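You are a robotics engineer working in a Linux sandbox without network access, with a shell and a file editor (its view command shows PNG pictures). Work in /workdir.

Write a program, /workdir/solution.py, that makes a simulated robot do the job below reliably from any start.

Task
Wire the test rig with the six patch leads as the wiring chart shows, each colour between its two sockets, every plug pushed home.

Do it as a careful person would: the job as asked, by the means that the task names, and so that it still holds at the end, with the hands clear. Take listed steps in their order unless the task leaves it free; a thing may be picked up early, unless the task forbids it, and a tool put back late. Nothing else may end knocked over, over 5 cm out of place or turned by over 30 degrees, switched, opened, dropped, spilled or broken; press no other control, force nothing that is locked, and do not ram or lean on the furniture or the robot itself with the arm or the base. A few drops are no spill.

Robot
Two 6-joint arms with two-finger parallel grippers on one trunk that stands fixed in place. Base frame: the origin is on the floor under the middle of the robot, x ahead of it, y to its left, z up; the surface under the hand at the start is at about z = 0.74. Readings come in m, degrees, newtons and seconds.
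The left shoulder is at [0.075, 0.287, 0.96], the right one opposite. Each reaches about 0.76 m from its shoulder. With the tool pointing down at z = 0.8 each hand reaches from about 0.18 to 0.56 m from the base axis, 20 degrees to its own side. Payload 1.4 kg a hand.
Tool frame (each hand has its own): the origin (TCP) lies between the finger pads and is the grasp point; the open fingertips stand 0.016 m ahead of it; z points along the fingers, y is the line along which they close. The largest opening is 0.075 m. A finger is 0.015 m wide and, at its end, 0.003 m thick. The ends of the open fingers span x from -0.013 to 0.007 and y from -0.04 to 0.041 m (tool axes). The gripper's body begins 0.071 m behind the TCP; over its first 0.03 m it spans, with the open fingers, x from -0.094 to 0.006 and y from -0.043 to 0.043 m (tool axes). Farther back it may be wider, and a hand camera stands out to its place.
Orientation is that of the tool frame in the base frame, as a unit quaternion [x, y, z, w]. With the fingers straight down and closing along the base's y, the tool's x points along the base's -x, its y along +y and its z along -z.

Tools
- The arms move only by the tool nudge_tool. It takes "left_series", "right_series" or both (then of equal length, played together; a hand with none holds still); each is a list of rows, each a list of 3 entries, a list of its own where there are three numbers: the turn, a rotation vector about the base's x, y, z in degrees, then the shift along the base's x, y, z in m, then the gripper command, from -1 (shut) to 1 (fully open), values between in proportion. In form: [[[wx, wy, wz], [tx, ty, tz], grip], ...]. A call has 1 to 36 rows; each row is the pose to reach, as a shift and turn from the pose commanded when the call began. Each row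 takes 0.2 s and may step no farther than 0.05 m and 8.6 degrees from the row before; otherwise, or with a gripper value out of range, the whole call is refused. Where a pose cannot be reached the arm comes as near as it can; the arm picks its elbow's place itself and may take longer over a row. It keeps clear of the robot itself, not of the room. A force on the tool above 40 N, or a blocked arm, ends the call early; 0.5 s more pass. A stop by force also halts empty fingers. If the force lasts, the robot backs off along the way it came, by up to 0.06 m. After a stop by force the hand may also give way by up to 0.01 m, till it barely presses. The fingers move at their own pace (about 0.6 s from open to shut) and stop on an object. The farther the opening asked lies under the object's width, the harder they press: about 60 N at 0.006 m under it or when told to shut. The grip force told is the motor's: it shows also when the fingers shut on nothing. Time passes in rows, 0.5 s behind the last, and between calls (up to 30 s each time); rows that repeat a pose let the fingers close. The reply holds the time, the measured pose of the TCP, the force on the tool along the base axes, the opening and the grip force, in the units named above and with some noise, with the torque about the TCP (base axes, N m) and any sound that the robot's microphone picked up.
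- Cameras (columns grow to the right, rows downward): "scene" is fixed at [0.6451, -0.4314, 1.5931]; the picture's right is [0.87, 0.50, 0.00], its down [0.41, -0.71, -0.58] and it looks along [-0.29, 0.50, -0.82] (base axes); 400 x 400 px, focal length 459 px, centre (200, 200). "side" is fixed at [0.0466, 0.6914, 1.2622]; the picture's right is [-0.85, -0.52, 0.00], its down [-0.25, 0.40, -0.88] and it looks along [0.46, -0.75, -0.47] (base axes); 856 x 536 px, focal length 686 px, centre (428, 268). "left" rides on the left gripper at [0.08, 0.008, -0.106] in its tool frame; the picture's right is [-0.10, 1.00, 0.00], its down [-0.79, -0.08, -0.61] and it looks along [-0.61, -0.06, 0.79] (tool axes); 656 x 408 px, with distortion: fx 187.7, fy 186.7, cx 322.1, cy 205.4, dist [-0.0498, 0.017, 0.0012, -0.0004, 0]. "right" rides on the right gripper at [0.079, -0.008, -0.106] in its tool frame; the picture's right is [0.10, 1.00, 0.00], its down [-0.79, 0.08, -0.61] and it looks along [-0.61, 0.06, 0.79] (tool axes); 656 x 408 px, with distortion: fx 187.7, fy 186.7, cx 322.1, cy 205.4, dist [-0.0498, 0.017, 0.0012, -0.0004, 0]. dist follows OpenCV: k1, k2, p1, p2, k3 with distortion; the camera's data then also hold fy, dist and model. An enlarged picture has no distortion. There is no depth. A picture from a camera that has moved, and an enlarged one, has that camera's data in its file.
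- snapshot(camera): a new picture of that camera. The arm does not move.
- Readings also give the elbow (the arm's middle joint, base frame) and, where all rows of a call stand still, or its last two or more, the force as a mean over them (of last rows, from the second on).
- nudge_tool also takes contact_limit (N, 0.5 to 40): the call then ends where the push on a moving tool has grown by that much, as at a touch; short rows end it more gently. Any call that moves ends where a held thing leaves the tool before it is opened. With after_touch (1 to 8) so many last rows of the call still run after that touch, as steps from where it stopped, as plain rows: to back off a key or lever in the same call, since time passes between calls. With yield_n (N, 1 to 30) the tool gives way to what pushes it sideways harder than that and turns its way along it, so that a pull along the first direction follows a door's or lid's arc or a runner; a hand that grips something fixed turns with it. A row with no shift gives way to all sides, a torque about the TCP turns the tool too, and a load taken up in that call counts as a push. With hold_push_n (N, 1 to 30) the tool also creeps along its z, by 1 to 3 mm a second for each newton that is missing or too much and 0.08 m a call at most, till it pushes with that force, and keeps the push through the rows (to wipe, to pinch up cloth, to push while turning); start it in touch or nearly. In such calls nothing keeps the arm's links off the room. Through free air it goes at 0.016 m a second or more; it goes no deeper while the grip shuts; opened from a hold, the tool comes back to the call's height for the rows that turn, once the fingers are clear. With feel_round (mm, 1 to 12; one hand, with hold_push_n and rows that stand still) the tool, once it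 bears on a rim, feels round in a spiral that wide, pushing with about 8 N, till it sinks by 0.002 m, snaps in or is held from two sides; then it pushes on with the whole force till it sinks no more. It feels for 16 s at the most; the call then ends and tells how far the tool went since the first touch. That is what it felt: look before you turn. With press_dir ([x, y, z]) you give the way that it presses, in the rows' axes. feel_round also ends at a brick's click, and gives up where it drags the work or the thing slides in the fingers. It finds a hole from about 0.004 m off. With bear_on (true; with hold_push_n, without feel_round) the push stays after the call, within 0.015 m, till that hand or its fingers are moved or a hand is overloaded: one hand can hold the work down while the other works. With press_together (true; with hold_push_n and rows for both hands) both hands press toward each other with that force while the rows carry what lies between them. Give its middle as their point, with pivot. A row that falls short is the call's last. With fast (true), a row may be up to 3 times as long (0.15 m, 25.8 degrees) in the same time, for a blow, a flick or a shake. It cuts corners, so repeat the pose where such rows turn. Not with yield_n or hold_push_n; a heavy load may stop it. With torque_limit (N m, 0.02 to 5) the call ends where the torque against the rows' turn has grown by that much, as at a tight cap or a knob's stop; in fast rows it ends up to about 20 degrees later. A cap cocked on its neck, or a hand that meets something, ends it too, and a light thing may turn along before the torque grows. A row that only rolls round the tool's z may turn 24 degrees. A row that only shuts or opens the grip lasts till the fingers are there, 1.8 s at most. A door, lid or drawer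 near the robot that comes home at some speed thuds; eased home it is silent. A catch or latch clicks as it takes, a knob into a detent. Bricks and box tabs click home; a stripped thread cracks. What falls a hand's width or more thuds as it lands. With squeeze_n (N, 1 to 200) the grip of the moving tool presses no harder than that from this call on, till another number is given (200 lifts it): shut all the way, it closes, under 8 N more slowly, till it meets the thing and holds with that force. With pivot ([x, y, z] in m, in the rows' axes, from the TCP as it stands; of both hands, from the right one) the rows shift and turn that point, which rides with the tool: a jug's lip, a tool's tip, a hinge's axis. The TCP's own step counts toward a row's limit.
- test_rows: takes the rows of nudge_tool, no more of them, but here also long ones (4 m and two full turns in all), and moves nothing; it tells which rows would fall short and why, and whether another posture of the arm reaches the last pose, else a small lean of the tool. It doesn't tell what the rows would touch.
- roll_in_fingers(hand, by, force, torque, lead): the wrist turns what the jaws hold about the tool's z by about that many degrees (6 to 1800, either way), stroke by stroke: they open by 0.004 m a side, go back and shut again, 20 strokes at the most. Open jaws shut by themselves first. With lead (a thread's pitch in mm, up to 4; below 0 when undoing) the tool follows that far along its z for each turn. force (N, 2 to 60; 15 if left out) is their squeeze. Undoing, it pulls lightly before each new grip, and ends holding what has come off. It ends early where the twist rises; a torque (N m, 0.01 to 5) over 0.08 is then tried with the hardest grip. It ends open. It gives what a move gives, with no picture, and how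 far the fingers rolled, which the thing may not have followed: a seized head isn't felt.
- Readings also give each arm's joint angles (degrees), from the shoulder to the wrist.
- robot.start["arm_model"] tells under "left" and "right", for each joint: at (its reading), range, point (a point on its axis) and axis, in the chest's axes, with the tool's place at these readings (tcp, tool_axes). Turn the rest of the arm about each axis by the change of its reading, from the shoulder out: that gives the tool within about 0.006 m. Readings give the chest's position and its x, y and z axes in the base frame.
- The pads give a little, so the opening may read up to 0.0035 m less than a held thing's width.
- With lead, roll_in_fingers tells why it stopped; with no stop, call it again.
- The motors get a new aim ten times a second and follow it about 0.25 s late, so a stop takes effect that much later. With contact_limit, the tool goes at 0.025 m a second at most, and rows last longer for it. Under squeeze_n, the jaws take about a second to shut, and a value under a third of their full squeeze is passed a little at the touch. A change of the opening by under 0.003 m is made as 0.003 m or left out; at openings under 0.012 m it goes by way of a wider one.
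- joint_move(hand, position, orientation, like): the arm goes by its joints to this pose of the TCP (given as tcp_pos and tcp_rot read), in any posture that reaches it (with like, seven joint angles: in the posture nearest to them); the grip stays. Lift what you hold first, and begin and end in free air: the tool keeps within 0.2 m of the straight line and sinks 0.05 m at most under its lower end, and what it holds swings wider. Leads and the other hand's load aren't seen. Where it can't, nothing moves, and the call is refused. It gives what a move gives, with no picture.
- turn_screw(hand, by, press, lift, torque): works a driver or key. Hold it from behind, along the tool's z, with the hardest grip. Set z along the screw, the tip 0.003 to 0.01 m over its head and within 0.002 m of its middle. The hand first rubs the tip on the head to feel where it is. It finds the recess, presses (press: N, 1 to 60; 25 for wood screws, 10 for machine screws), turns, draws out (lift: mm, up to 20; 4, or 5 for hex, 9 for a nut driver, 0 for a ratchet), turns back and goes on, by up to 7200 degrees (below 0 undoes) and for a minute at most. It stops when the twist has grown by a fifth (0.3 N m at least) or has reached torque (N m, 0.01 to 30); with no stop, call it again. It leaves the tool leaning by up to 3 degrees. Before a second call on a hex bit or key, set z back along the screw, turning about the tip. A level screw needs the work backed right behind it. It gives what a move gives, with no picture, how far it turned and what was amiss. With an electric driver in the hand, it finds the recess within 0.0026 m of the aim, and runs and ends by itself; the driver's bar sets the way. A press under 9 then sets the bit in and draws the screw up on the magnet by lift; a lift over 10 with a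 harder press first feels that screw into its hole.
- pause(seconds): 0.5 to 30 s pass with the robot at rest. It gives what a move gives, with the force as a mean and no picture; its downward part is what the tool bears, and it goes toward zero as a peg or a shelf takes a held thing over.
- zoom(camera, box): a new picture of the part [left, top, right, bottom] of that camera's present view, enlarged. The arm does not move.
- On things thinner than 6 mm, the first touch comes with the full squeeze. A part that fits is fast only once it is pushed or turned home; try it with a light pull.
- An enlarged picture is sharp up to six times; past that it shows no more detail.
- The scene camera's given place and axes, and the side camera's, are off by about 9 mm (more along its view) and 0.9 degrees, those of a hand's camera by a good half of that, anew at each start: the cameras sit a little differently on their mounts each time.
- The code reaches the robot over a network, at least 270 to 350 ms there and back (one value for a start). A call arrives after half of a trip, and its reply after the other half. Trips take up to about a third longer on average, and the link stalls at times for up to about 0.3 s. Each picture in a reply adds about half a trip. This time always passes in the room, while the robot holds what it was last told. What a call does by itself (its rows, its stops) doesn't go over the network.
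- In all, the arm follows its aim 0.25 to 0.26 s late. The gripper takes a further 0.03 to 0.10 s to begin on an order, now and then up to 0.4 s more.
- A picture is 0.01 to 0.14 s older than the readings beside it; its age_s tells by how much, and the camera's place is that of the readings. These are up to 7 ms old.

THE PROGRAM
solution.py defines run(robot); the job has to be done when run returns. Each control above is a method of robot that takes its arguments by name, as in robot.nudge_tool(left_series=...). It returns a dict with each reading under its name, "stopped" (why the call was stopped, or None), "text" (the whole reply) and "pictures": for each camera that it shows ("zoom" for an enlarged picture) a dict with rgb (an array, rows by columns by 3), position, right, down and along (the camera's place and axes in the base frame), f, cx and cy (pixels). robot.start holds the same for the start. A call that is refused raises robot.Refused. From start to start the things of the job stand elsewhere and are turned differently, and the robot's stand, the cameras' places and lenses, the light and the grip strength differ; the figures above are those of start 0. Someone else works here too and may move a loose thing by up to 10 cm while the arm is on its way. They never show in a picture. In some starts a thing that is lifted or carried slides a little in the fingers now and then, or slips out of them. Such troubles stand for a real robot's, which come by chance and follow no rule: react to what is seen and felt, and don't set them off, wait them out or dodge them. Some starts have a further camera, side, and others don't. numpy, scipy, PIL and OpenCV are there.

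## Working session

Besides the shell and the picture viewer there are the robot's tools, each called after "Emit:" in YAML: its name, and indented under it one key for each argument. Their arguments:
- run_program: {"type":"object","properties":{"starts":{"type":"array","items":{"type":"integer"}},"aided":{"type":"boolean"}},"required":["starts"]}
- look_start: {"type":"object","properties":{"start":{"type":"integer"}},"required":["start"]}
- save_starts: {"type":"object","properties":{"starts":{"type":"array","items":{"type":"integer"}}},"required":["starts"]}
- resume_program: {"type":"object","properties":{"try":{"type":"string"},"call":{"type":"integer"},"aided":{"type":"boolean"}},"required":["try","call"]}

Start 0 reads:
time: 0.0
left_tcp_pos: [0.2569, 0.0903, 1.0208]
left_tcp_rot: [0.002, 1.0, -0.005, 0.0]
left_force: [-0.1, 0.5, -0.1]
left_ft_torque: [0.01, 0.04, -0.01]
left_grip_width: 0.075
left_grasp_force: 0.2
left_joint angles: [40.8, 10.8, 0.0, 83.5, 85.4, 89.5, 40.6]
left_elbow: [0.1119, 0.255, 1.2191]
right_tcp_pos: [0.3138, -0.113, 0.9929]
right_tcp_rot: [-0.002, 1.0, 0.004, 0.002]
right_force: [-0.4, 0.2, -0.2]
right_ft_torque: [0.0, 0.0, 0.0]
right_grip_width: 0.075
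right_grasp_force: 0.0
right_joint angles: [32.0, 17.4, 0.0, 81.5, 80.7, 89.6, 31.8]
right_elbow: [0.144, -0.2479, 1.2119]
chest position: [-0.0, -0.0, 0.96]
chest axes: [[1.0, 0.0, 0.0], [0.0, 1.0, 0.0], [0.0, 0.0, 1.0]]
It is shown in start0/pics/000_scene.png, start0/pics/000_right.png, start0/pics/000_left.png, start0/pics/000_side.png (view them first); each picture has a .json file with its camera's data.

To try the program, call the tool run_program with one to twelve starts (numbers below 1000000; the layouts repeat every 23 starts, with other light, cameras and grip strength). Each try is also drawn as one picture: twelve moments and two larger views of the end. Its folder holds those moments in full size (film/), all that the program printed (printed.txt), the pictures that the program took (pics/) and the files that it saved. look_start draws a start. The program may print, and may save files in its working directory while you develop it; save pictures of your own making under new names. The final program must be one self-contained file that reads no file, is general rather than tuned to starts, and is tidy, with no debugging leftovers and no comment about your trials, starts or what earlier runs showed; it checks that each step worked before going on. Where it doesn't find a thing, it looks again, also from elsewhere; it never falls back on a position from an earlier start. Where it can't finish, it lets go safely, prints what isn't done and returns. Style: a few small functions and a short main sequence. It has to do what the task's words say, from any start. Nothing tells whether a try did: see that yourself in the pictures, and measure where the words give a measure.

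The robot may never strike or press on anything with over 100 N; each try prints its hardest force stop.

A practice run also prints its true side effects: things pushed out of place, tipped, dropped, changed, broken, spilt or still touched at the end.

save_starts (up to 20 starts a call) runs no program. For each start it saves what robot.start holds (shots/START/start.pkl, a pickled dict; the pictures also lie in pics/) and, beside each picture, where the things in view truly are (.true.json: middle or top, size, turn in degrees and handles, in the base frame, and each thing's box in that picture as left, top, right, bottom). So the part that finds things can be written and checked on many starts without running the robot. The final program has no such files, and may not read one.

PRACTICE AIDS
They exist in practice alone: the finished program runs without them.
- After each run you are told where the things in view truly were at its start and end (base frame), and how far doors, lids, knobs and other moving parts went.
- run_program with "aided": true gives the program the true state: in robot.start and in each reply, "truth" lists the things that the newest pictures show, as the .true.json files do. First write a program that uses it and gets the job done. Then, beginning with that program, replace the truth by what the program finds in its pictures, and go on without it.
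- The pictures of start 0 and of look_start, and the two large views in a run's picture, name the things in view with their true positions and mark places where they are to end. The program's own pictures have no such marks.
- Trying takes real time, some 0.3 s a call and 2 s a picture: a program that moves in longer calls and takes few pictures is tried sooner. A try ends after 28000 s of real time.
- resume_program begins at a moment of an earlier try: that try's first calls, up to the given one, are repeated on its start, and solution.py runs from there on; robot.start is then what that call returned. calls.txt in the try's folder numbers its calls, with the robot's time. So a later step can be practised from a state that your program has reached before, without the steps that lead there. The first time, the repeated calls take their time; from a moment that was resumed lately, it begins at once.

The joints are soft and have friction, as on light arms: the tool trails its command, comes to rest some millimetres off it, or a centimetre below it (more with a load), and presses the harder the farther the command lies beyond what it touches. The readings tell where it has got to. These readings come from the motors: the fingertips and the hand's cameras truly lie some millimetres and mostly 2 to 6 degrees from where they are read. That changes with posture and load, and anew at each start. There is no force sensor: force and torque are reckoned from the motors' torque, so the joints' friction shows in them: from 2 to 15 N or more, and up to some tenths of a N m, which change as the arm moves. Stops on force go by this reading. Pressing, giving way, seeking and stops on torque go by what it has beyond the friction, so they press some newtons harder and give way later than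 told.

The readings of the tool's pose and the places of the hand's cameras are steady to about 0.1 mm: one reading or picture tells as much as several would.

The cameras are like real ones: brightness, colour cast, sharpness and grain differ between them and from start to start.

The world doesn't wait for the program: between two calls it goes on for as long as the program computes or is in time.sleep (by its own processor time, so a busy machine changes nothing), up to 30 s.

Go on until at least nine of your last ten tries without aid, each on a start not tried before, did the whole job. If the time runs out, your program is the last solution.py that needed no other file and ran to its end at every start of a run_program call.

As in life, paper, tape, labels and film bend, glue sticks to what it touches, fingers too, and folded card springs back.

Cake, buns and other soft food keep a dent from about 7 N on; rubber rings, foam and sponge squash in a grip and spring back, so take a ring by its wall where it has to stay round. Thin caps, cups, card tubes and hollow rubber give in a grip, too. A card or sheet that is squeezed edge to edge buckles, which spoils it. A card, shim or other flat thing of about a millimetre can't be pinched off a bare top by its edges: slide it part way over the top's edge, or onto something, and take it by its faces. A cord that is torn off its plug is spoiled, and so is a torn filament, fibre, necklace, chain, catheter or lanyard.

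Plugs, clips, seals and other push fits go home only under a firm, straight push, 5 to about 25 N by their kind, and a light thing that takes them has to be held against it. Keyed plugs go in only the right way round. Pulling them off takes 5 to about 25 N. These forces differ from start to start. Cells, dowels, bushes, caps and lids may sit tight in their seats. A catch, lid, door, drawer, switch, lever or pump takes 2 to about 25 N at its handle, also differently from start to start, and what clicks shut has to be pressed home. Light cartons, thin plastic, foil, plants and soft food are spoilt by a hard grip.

```bash
cd /workdir; ls -laR . | head -50; for f in start0/pics/*.json; do echo $f; cat $f; echo; done; nproc; free -g; python3 -V
```

```text
.:
total 16
drwxr-xr-x  4 agent agent 4096 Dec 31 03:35 .
drwxr-xr-x 22 root  root  4096 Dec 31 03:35 ..
drwxr-xr-x  2 agent agent 4096 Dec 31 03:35 pics
drwxr-xr-x  3 agent agent 4096 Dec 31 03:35 start0

./pics:
total 8
drwxr-xr-x 2 agent agent 4096 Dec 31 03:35 .
drwxr-xr-x 4 agent agent 4096 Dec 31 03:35 ..

./start0:
total 12
drwxr-xr-x 3 agent agent 4096 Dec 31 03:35 .
drwxr-xr-x 4 agent agent 4096 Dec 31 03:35 ..
drwxr-xr-x 2 agent agent 4096 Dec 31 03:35 pics

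./start0/pics:
total 1724
drwxr-xr-x 2 agent agent   4096 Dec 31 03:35 .
drwxr-xr-x 3 agent agent   4096 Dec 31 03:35 ..
-rw-r--r-- 1 agent agent    277 Jan  1  1970 000_left.json
-rw-r--r-- 1 agent agent 358482 Jan  1  1970 000_left.png
-rw-r--r-- 1 agent agent    277 Jan  1  1970 000_right.json
-rw-r--r-- 1 agent agent 401272 Jan  1  1970 000_right.png
-rw-r--r-- 1 agent agent    197 Jan  1  1970 000_scene.json
-rw-r--r-- 1 agent agent 291529 Jan  1  1970 000_scene.png
-rw-r--r-- 1 agent agent    197 Jan  1  1970 000_side.json
-rw-r--r-- 1 agent agent 681016 Jan  1  1970 000_side.png
start0/pics/000_left.json
{"position": [0.1779, 0.1001, 1.1271], "right": [0.1007, 0.9949, -0.0103], "down": [0.7867, -0.0732, 0.6129], "along": [0.609, -0.0698, -0.7901], "f": 187.7, "cx": 322.1, "cy": 205.4, "fy": 186.7, "dist": [-0.0498, 0.017, 0.0012, -0.0004, 0], "model": "radial", "age_s": 0.112}
start0/pics/000_right.json
{"position": [0.2348, -0.1218, 1.0995], "right": [-0.1019, 0.9947, 0.0089], "down": [0.7845, 0.0748, 0.6155], "along": [0.6116, 0.0697, -0.7881], "f": 187.7, "cx": 322.1, "cy": 205.4, "fy": 186.7, "dist": [-0.0498, 0.017, 0.0012, -0.0004, 0], "model": "radial", "age_s": 0.109}
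start0/pics/000_scene.json
{"position": [0.6451, -0.4314, 1.5931], "right": [0.8664, 0.4994, 0.0], "down": [0.4074, -0.7068, -0.5783], "along": [-0.2888, 0.501, -0.8158], "f": 459.3, "cx": 200.0, "cy": 200.0, "age_s": 0.136}
start0/pics/000_side.json
{"position": [0.0466, 0.6914, 1.2622], "right": [-0.853, -0.5219, 0.0], "down": [-0.2464, 0.4027, -0.8816], "along": [0.4601, -0.752, -0.4721], "f": 686.3, "cx": 428.0, "cy": 268.0, "age_s": 0.133}
2
               total        used        free      shared  buff/cache   available
Mem:               3           0           3           0           0           3
Swap:              0           0           0
Python 3.13.15
```

View /workdir/start0/pics/000_scene.png

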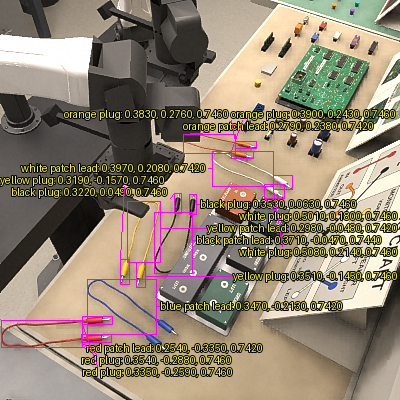

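View /workdir/start0/pics/000_right.png

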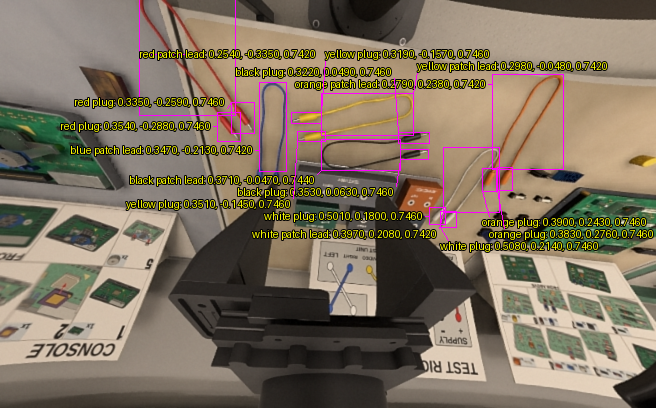

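View /workdir/start0/pics/000_left.png

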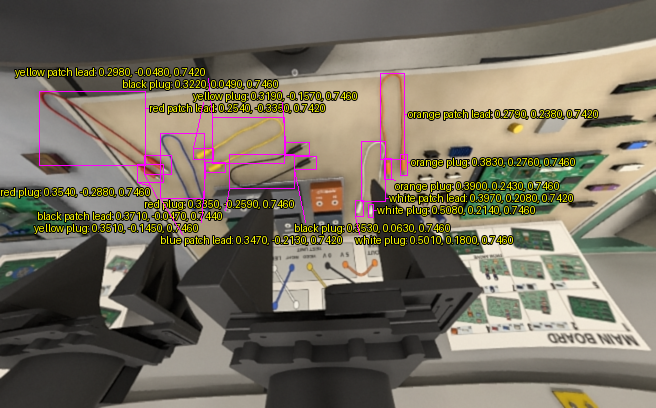

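View /workdir/start0/pics/000_side.png

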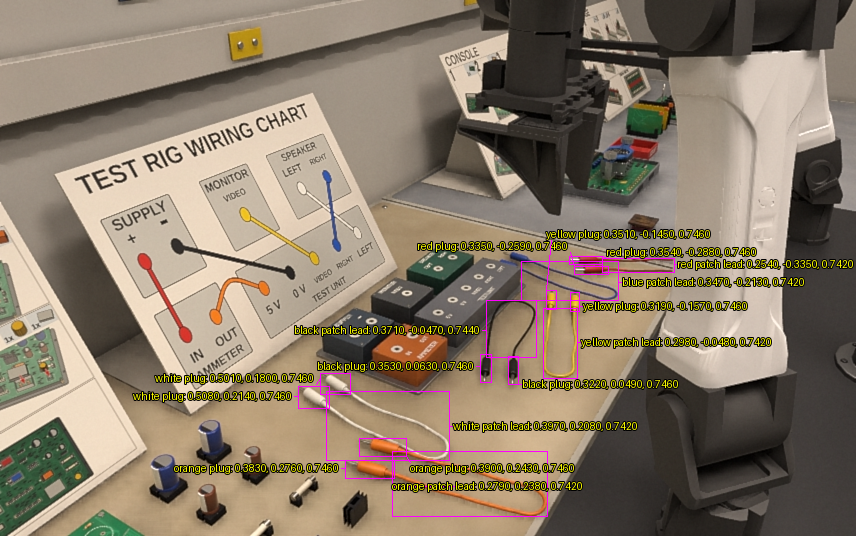

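Emit:
save_starts:
  starts: [0,1,2,3,4,5,6,7,8,9,10,11]

```text
shots/0: start.pkl, pics/000_scene.true.json, pics/000_right.true.json, pics/000_left.true.json, pics/000_side.true.json
shots/1: start.pkl, pics/000_scene.true.json, pics/000_right.true.json, pics/000_left.true.json, pics/000_side.true.json
shots/2: start.pkl, pics/000_scene.true.json, pics/000_right.true.json, pics/000_left.true.json, pics/000_side.true.json
shots/3: start.pkl, pics/000_scene.true.json, pics/000_right.true.json, pics/000_left.true.json, pics/000_side.true.json
shots/4: start.pkl, pics/000_scene.true.json, pics/000_right.true.json, pics/000_left.true.json, pics/000_side.true.json
shots/5: start.pkl, pics/000_scene.true.json, pics/000_right.true.json, pics/000_left.true.json, pics/000_side.true.json
shots/6: start.pkl, pics/000_scene.true.json, pics/000_right.true.json, pics/000_left.true.json, pics/000_side.true.json
shots/7: start.pkl, pics/000_scene.true.json, pics/000_right.true.json, pics/000_left.true.json, pics/000_side.true.json
shots/8: start.pkl, pics/000_scene.true.json, pics/000_right.true.json, pics/000_left.true.json, pics/000_side.true.json
shots/9: start.pkl, pics/000_scene.true.json, pics/000_right.true.json, pics/000_left.true.json, pics/000_side.true.json
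shots/10: start.pkl, pics/000_scene.true.json, pics/000_right.true.json, pics/000_left.true.json, pics/000_side.true.json
shots/11: start.pkl, pics/000_scene.true.json, pics/000_right.true.json, pics/000_left.true.json, pics/000_side.true.json
```

Emit:
save_starts:
  starts: [12,13,14,15,16,17,18,19,20,21,22]

```text
shots/12: start.pkl, pics/000_scene.true.json, pics/000_right.true.json, pics/000_left.true.json, pics/000_side.true.json
shots/13: start.pkl, pics/000_scene.true.json, pics/000_right.true.json, pics/000_left.true.json, pics/000_side.true.json
shots/14: start.pkl, pics/000_scene.true.json, pics/000_right.true.json, pics/000_left.true.json, pics/000_side.true.json
shots/15: start.pkl, pics/000_scene.true.json, pics/000_right.true.json, pics/000_left.true.json, pics/000_side.true.json
shots/16: start.pkl, pics/000_scene.true.json, pics/000_right.true.json, pics/000_left.true.json, pics/000_side.true.json
shots/17: start.pkl, pics/000_scene.true.json, pics/000_right.true.json, pics/000_left.true.json, pics/000_side.true.json
shots/18: start.pkl, pics/000_scene.true.json, pics/000_right.true.json, pics/000_left.true.json, pics/000_side.true.json
shots/19: start.pkl, pics/000_scene.true.json, pics/000_right.true.json, pics/000_left.true.json, pics/000_side.true.json
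shots/20: start.pkl, pics/000_scene.true.json, pics/000_right.true.json, pics/000_left.true.json, pics/000_side.true.json
shots/21: start.pkl, pics/000_scene.true.json, pics/000_right.true.json, pics/000_left.true.json, pics/000_side.true.json
shots/22: start.pkl, pics/000_scene.true.json, pics/000_right.true.json, pics/000_left.true.json, pics/000_side.true.json
```

```bash
cd /workdir; ls -R shots/0 shots/1; cat shots/0/pics/000_side.true.json; python3 -c "
import pickle
s=pickle.load(open('shots/0/start.pkl','rb'))
for k,v in s.items():
    if k=='pictures':
        for c,p in v.items(): print(c,{a:(b if a!='rgb' else b.shape) for a,b in p.items()})
    else: print(k,repr(v))
"; pip list 2>/dev/null
```

```text
shots/0:
pics
start.pkl

shots/0/pics:
000_left.json
000_left.png
000_left.true.json
000_right.json
000_right.png
000_right.true.json
000_scene.json
000_scene.png
000_scene.true.json
000_side.json
000_side.png
000_side.true.json

shots/1:
pics
start.pkl

shots/1/pics:
000_left.json
000_left.png
000_left.true.json
000_right.json
000_right.png
000_right.true.json
000_scene.json
000_scene.png
000_scene.true.json
000_side.json
000_side.png
000_side.true.json
{"time_s": 0.0, "things": [{"name": "red patch lead", "centre": [0.254, -0.335, 0.742], "corners": [[0.192, -0.361, 0.742], [0.206, -0.382, 0.742], [0.329, -0.304, 0.746], [0.31, -0.276, 0.746]], "top_z": 0.746, "box": [602, 258, 674, 272]}, {"name": "red plug", "centre": [0.354, -0.288, 0.746], "size": [0.013, 0.013, 0.046], "yaw": 124.0, "tilt": 90, "foot_top_z": [0.738, 0.754], "box": [569, 256, 602, 264]}, {"name": "red plug", "centre": [0.335, -0.259, 0.746], "size": [0.013, 0.013, 0.046], "yaw": 124.0, "tilt": 90, "foot_top_z": [0.738, 0.754], "box": [574, 266, 608, 274]}, {"name": "orange patch lead",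 "centre": [0.279, 0.238, 0.742], "corners": [[0.207, 0.235, 0.742], [0.212, 0.213, 0.742], [0.36, 0.237, 0.746], [0.354, 0.27, 0.746]], "top_z": 0.746, "box": [392, 451, 547, 516]}, {"name": "orange plug", "centre": [0.39, 0.243, 0.746], "size": [0.013, 0.013, 0.046], "yaw": 101.0, "tilt": 90, "foot_top_z": [0.738, 0.754], "box": [359, 438, 406, 456]}, {"name": "orange plug", "centre": [0.383, 0.276, 0.746], "size": [0.013, 0.013, 0.046], "yaw": 101.0, "tilt": 90, "foot_top_z": [0.738, 0.754], "box": [345, 460, 394, 478]}, {"name": "black patch lead", "centre": [0.371, -0.047, 0.744], "corners": [[0.334, 0.021, 0.746], [0.365, -0.111, 0.742], [0.401, -0.102, 0.747], [0.365, 0.035, 0.746]], "top_z": 0.748, "box": [486, 300, 536, 357]}, {"name": "black plug", "centre": [0.353, 0.063, 0.746], "size": [0.013, 0.013, 0.046], "yaw": -157.0, "tilt": 90, "foot_top_z": [0.738, 0.754], "box": [480, 354, 491, 382]}, {"name": "black plug", "centre": [0.322, 0.049, 0.746], "size": [0.013, 0.013, 0.046], "yaw": -157.0, "tilt": 90, "foot_top_z": [0.738, 0.754], "box": [508, 356, 518, 384]}, {"name": "yellow patch lead", "centre": [0.298, -0.048, 0.742], "corners": [[0.263, 0.014, 0.742], [0.309, -0.129, 0.746], [0.341, -0.117, 0.746], [0.285, 0.023, 0.742]], "top_z": 0.746, "box": [543, 308, 577, 378]}, {"name": "yellow plug", "centre": [0.319, -0.157, 0.746], "size": [0.013, 0.013, 0.046], "yaw": 20.0, "tilt": 90, "foot_top_z": [0.738, 0.754], "box": [570, 292, 579, 311]}, {"name": "yellow plug", "centre": [0.351, -0.145, 0.746], "size": [0.013, 0.013, 0.046], "yaw": 20.0, "tilt": 90, "foot_top_z": [0.738, 0.754], "box": [546, 290, 556, 309]}, {"name": "white patch lead", "centre": [0.397, 0.208, 0.742], "corners": [[0.33, 0.199, 0.742], [0.472, 0.186, 0.746], [0.479, 0.22, 0.746], [0.328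, 0.223, 0.742]], "top_z": 0.746, "box": [326, 391, 449, 460]}, {"name": "white plug", "centre": [0.501, 0.18, 0.746], "size": [0.013, 0.013, 0.046], "yaw": 78.0, "tilt": 90, "foot_top_z": [0.738, 0.754], "box": [320, 373, 350, 394]}, {"name": "white plug", "centre": [0.508, 0.214, 0.746], "size": [0.013, 0.013, 0.046], "yaw": 78.0, "tilt": 90, "foot_top_z": [0.738, 0.754], "box": [298, 386, 329, 408]}, {"name": "blue patch lead", "centre": [0.347, -0.213, 0.742], "corners": [[0.277, -0.221, 0.742], [0.424, -0.239, 0.746], [0.428, -0.205, 0.746], [0.28, -0.195, 0.742]], "top_z": 0.746, "box": [521, 261, 618, 300]}]}stopped None
text 'time: 0.0\nleft_tcp_pos: [0.2569, 0.0903, 1.0208]\nleft_tcp_rot: [0.002, 1.0, -0.005, 0.0]\nleft_force: [-0.1, 0.5, -0.1]\nleft_ft_torque: [0.01, 0.04, -0.01]\nleft_grip_width: 0.075\nleft_grasp_force: 0.2\nleft_joint angles: [40.8, 10.8, 0.0, 83.5, 85.4, 89.5, 40.6]\nleft_elbow: [0.1119, 0.255, 1.2191]\nright_tcp_pos: [0.3138, -0.113, 0.9929]\nright_tcp_rot: [-0.002, 1.0, 0.004, 0.002]\nright_force: [-0.4, 0.2, -0.2]\nright_ft_torque: [0.0, 0.0, 0.0]\nright_grip_width: 0.075\nright_grasp_force: 0.0\nright_joint angles: [32.0, 17.4, 0.0, 81.5, 80.7, 89.6, 31.8]\nright_elbow: [0.144, -0.2479, 1.2119]\nchest position: [-0.0, -0.0, 0.96]\nchest axes: [[1.0, 0.0, 0.0], [0.0, 1.0, 0.0], [0.0, 0.0, 1.0]]'
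time 0.0
left_tcp_pos [0.2569, 0.0903, 1.0208]
left_tcp_rot [0.002, 1.0, -0.005, 0.0]
left_force [-0.1, 0.5, -0.1]
left_ft_torque [0.01, 0.04, -0.01]
left_grip_width 0.075
left_grasp_force 0.2
left_joint angles [40.8, 10.8, 0.0, 83.5, 85.4, 89.5, 40.6]
left_elbow [0.1119, 0.255, 1.2191]
right_tcp_pos [0.3138, -0.113, 0.9929]
right_tcp_rot [-0.002, 1.0, 0.004, 0.002]
right_force [-0.4, 0.2, -0.2]
right_ft_torque [0.0, 0.0, 0.0]
right_grip_width 0.075
right_grasp_force 0.0
right_joint angles [32.0, 17.4, 0.0, 81.5, 80.7, 89.6, 31.8]
right_elbow [0.144, -0.2479, 1.2119]
chest position [-0.0, -0.0, 0.96]
chest axes [[1.0, 0.0, 0.0], [0.0, 1.0, 0.0], [0.0, 0.0, 1.0]]
scene {'position': array([ 0.6451, -0.4314,  1.5931]), 'right': array([0.8664, 0.4994, 0.    ]), 'down': array([ 0.4074, -0.7068, -0.5783]), 'along': array([-0.2888,  0.501 , -0.8158]), 'f': 459.3, 'cx': 200.0, 'cy': 200.0, 'age_s': 0.136, 'rgb': (400, 400, 3)}
right {'position': array([ 0.2348, -0.1218,  1.0995]), 'right': array([-0.1019,  0.9947,  0.0089]), 'down': array([0.7845, 0.0748, 0.6155]), 'along': array([ 0.6116,  0.0697, -0.7881]), 'f': 187.7, 'cx': 322.1, 'cy': 205.4, 'fy': 186.7, 'dist': array([-0.0498,  0.017 ,  0.0012, -0.0004,  0.    ]), 'model': 'radial', 'age_s': 0.109, 'rgb': (408, 656, 3)}
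left {'position': array([0.1779, 0.1001, 1.1271]), 'right': array([ 0.1007,  0.9949, -0.0103]), 'down': array([ 0.7867, -0.0732,  0.6129]), 'along': array([ 0.609 , -0.0698, -0.7901]), 'f': 187.7, 'cx': 322.1, 'cy': 205.4, 'fy': 186.7, 'dist': array([-0.0498,  0.017 ,  0.0012, -0.0004,  0.    ]), 'model': 'radial', 'age_s': 0.112, 'rgb': (408, 656, 3)}
side {'position': array([0.0466, 0.6914, 1.2622]), 'right': array([-0.853 , -0.5219,  0.    ]), 'down': array([-0.2464,  0.4027, -0.8816]), 'along': array([ 0.4601, -0.752 , -0.4721]), 'f': 686.3, 'cx': 428.0, 'cy': 268.0, 'age_s': 0.133, 'rgb': (536, 856, 3)}
arm_model {'left': {'at': [40.81, 10.76, 0.01, 83.46, 85.43, 89.54, 40.6], 'range': [[-148.0, 173.0], [-88.0, 118.0], [0.0, 0.0], [2.0, 175.0], [-88.0, 88.0], [2.0, 178.0], [-118.0, 118.0]], 'point': [[0.06, 0.3, -0.0409], [0.0751, 0.2869, 0.0], [0.0751, 0.2869, 0.0], [0.1124, 0.2547, 0.2594], [0.3007, 0.0921, 0.3012], [0.3309, 0.0661, 0.2274], [0.301, 0.0915, 0.1919]], 'axis': [[0.0, 0.0, -1.0], [0.6535, 0.7569, 0.0], [0.0, 0.0, 0.0], [0.6535, 0.7569, 0.0], [0.6535, 0.7569, 0.0], [0.7569, -0.6535, 0.0061], [0.0006, 0.0101, 0.9999]], 'slides': [False, False, False, False, False, False, False], 'tcp': [0.257, 0.0903, 0.0609], 'tool_axes': [[-1.0, 0.0037, 0.0006], [0.0037, 0.9999, -0.0101], [-0.0006, -0.0101, -0.9999]]}, 'right': {'at': [31.97, 17.36, 0.0, 81.52, 80.7, 89.62, 31.76], 'range': [[-148.0, 173.0], [-88.0, 118.0], [0.0, 0.0], [2.0, 175.0], [-88.0, 88.0], [2.0, 178.0], [-118.0, 118.0]], 'point': [[0.06, -0.3, -0.0409], [0.077, -0.2894, 0.0], [0.077, -0.2894, 0.0], [0.1438, -0.2477, 0.252], [0.357, -0.1146, 0.2735], [0.391, -0.0934, 0.1997], [0.3575, -0.114, 0.1642]], 'axis': [[0.0, 0.0, 1.0], [-0.5295, 0.8483, 0.0], [0.0, 0.0, 0.0], [-0.5295, 0.8483, 0.0], [-0.5295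, 0.8483, 0.0], [-0.8483, -0.5295, -0.0074], [0.0028, 0.0096, -1.0]], 'slides': [False, False, False, False, False, False, False], 'tcp': [0.3139, -0.1129, 0.033], 'tool_axes': [[-1.0, -0.0038, -0.0028], [-0.0038, 0.9999, 0.0096], [0.0028, 0.0096, -1.0]]}}
```

```bash
cd /workdir; mkdir -p v dev; python3 -c "
import pickle,numpy as np,cv2
ims=[];sd=[]
for i in range(23):
    s=pickle.load(open(f'shots/{i}/start.pkl','rb'))
    print(i,list(s['pictures']),s['left_tcp_pos'],s['right_tcp_pos'],s['chest position'],s['pictures']['scene']['position'],s['pictures'].get('side',{}).get('position'), s['pictures']['left']['f'])
    im=s['pictures']['scene']['rgb'].copy(); cv2.putText(im,str(i),(5,25),0,1,(255,0,0),2);ims.append(im)
    im=s['pictures']['side']['rgb'].copy(); cv2.putText(im,str(i),(5,25),0,1,(255,0,0),2);sd.append(im)
ims.append(ims[0]*0);sd.append(sd[0]*0)
for k in range(2):
    cv2.imwrite(f'v/scenes{k}.png',np.vstack([np.hstack(ims[k*12+r*4:k*12+r*4+4]) for r in range(3)])[...,::-1])
for k in range(4):
    cv2.imwrite(f'v/sides{k}.png',np.vstack([np.hstack(sd[k*6+r*2:k*6+r*2+2]) for r in range(3)])[...,::-1])
"; python3 -c "
import cv2,scipy,numpy,PIL;print(cv2.__version__,scipy.__version__,numpy.__version__,PIL.__version__)
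import matplotlib"
```

```text
0 ['scene', 'right', 'left', 'side'] [0.2569, 0.0903, 1.0208] [0.3138, -0.113, 0.9929] [-0.0, -0.0, 0.96] [ 0.6451 -0.4314  1.5931] [0.0466 0.6914 1.2622] 187.7
1 ['scene', 'right', 'left', 'side'] [0.2234, 0.5017, 0.9938] [0.2931, -0.4147, 0.9657] [0.0, 0.0001, 0.96] [0.2064 0.0536 1.8332] [0.6656 0.9095 1.085 ] 187.7
2 ['scene', 'right', 'left', 'side'] [0.3112, 0.1192, 0.9688] [0.3363, -0.2049, 0.9687] [-0.0001, 0.0003, 0.96] [0.6354 0.0135 1.7327] [ 0.0419 -0.7812  1.2245] 187.7
3 ['scene', 'right', 'left', 'side'] [0.3102, 0.1201, 0.9689] [0.2975, -0.1502, 0.9686] [0.0, -0.0, 0.9601] [ 0.1119 -0.7709  1.222 ] [0.229  0.7773 1.2225] 187.7
4 ['scene', 'right', 'left', 'side'] [0.339, 0.2039, 0.9678] [0.2739, -0.4434, 0.9654] [-0.0, -0.0, 0.96] [ 0.558  -0.7765  1.3611] [0.242 0.753 1.22 ] 187.7
5 ['scene', 'right', 'left', 'side'] [0.2702, 0.0466, 0.9691] [0.3269, -0.221, 0.9684] [-0.0, -0.0001, 0.9601] [ 0.2303 -0.8842  1.1421] [0.2108 0.7473 1.1421] 187.7
6 ['scene', 'right', 'left', 'side'] [0.3449, 0.1927, 0.969] [0.2755, -0.4488, 0.9643] [-0.0001, -0.0001, 0.9601] [0.0839 0.7747 1.1186] [ 0.15   -0.0917  1.7941] 187.7
7 ['scene', 'right', 'left', 'side'] [0.2931, 0.412, 0.9661] [0.2229, -0.5069, 0.9674] [0.0001, 0.0001, 0.9599] [ 0.5781 -0.9056  1.2007] [-0.0483  0.36    1.6345] 187.7
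8 ['scene', 'right', 'left', 'side'] [0.2495, 0.4795, 0.9968] [0.2768, -0.4448, 1.0118] [0.0001, -0.0001, 0.96] [0.3127 0.9281 1.0718] [ 0.4523 -0.8614  1.1915] 187.7
9 ['scene', 'right', 'left', 'side'] [0.3343, 0.2078, 0.9675] [0.2692, -0.0503, 0.9684] [0.0001, 0.0, 0.96] [ 0.1632 -0.6713  1.3942] [-0.0688  0.7737  1.1088] 187.7
10 ['scene', 'right', 'left', 'side'] [0.3019, 0.1392, 1.0046] [0.2755, -0.4499, 0.966] [0.0001, 0.0001, 0.9603] [ 0.4533 -0.6965  1.5128] [-0.0608  0.7061  1.0845] 187.7
11 ['scene', 'right', 'left', 'side'] [0.2678, 0.4594, 0.9654] [0.2611, -0.4687, 1.0169] [0.0001, -0.0001, 0.96] [ 0.2197 -0.9068  1.1517] [-0.128   0.7219  1.2111] 187.7
12 ['scene', 'right', 'left', 'side'] [0.2837, 0.4319, 0.9661] [0.3014, -0.1446, 0.9686] [-0.0002, 0.0001, 0.9599] [0.5998 0.7139 1.4593] [ 0.0689 -0.7761  1.2961] 187.7
13 ['scene', 'right', 'left', 'side'] [0.3144, 0.117, 0.9688] [0.2913, -0.1618, 1.0114] [0.0001, 0.0001, 0.9601] [ 0.0858 -0.8249  1.1336] [-0.0189  0.6756  1.1331] 187.7
14 ['scene', 'right', 'left', 'side'] [0.2928, 0.1632, 1.0197] [0.2963, -0.1539, 1.0107] [-0.0002, -0.0001, 0.96] [ 0.5489 -0.2809  2.0624] [0.0702 0.7357 1.2243] 187.7
15 ['scene', 'right', 'left', 'side'] [0.2792, 0.1849, 1.0137] [0.2775, -0.4425, 0.967] [0.0001, -0.0001, 0.96] [0.0328 0.6872 1.3707] [ 0.5491 -0.8965  1.1309] 187.7
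16 ['scene', 'right', 'left', 'side'] [0.3072, 0.2472, 0.9669] [0.2702, -0.0462, 0.9943] [0.0001, -0.0002, 0.9601] [ 0.1027 -0.6033  1.3418] [0.1221 0.9002 1.1343] 187.7
17 ['scene', 'right', 'left', 'side'] [0.3169, 0.1016, 0.9687] [0.2553, -0.4729, 0.965] [0.0002, -0.0, 0.9599] [0.2357 0.6157 1.3593] [ 0.5693 -0.9044  1.1198] 187.7
18 ['scene', 'right', 'left', 'side'] [0.2658, 0.4567, 1.0161] [0.2932, -0.1575, 0.9903] [0.0001, -0.0001, 0.9597] [ 0.064  -0.6275  1.3716] [0.4361 0.9087 1.1366] 187.7
19 ['scene', 'right', 'left', 'side'] [0.31, 0.1212, 0.9686] [0.3424, -0.1935, 0.9682] [0.0003, 0.0001, 0.96] [ 0.5805 -0.0283  1.737 ] [0.0733 0.7627 1.2285] 187.7
20 ['scene', 'right', 'left', 'side'] [0.2834, 0.4294, 0.9658] [0.2376, -0.4913, 0.997] [0.0, -0.0, 0.9599] [0.2023 0.4675 1.6759] [ 0.1542 -0.2615  1.7822] 187.7
21 ['scene', 'right', 'left', 'side'] [0.3013, 0.1467, 0.9934] [0.3438, -0.1933, 0.9686] [-0.0001, 0.0, 0.9599] [0.0813 0.7199 1.2193] [-0.0127 -0.7454  1.2192] 187.7
22 ['scene', 'right', 'left', 'side'] [0.3148, 0.1064, 0.9687] [0.3134, -0.2398, 0.9682] [-0.0003, -0.0, 0.96] [ 0.1049 -0.8063  1.1011] [0.5418 0.7102 1.1014] 187.7
4.12.0 1.16.1 2.3.5 12.3.0Traceback (most recent call last):
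  File "<string>", line 3, in <module>
    import matplotlib
ModuleNotFoundError: No module named 'matplotlib'
```

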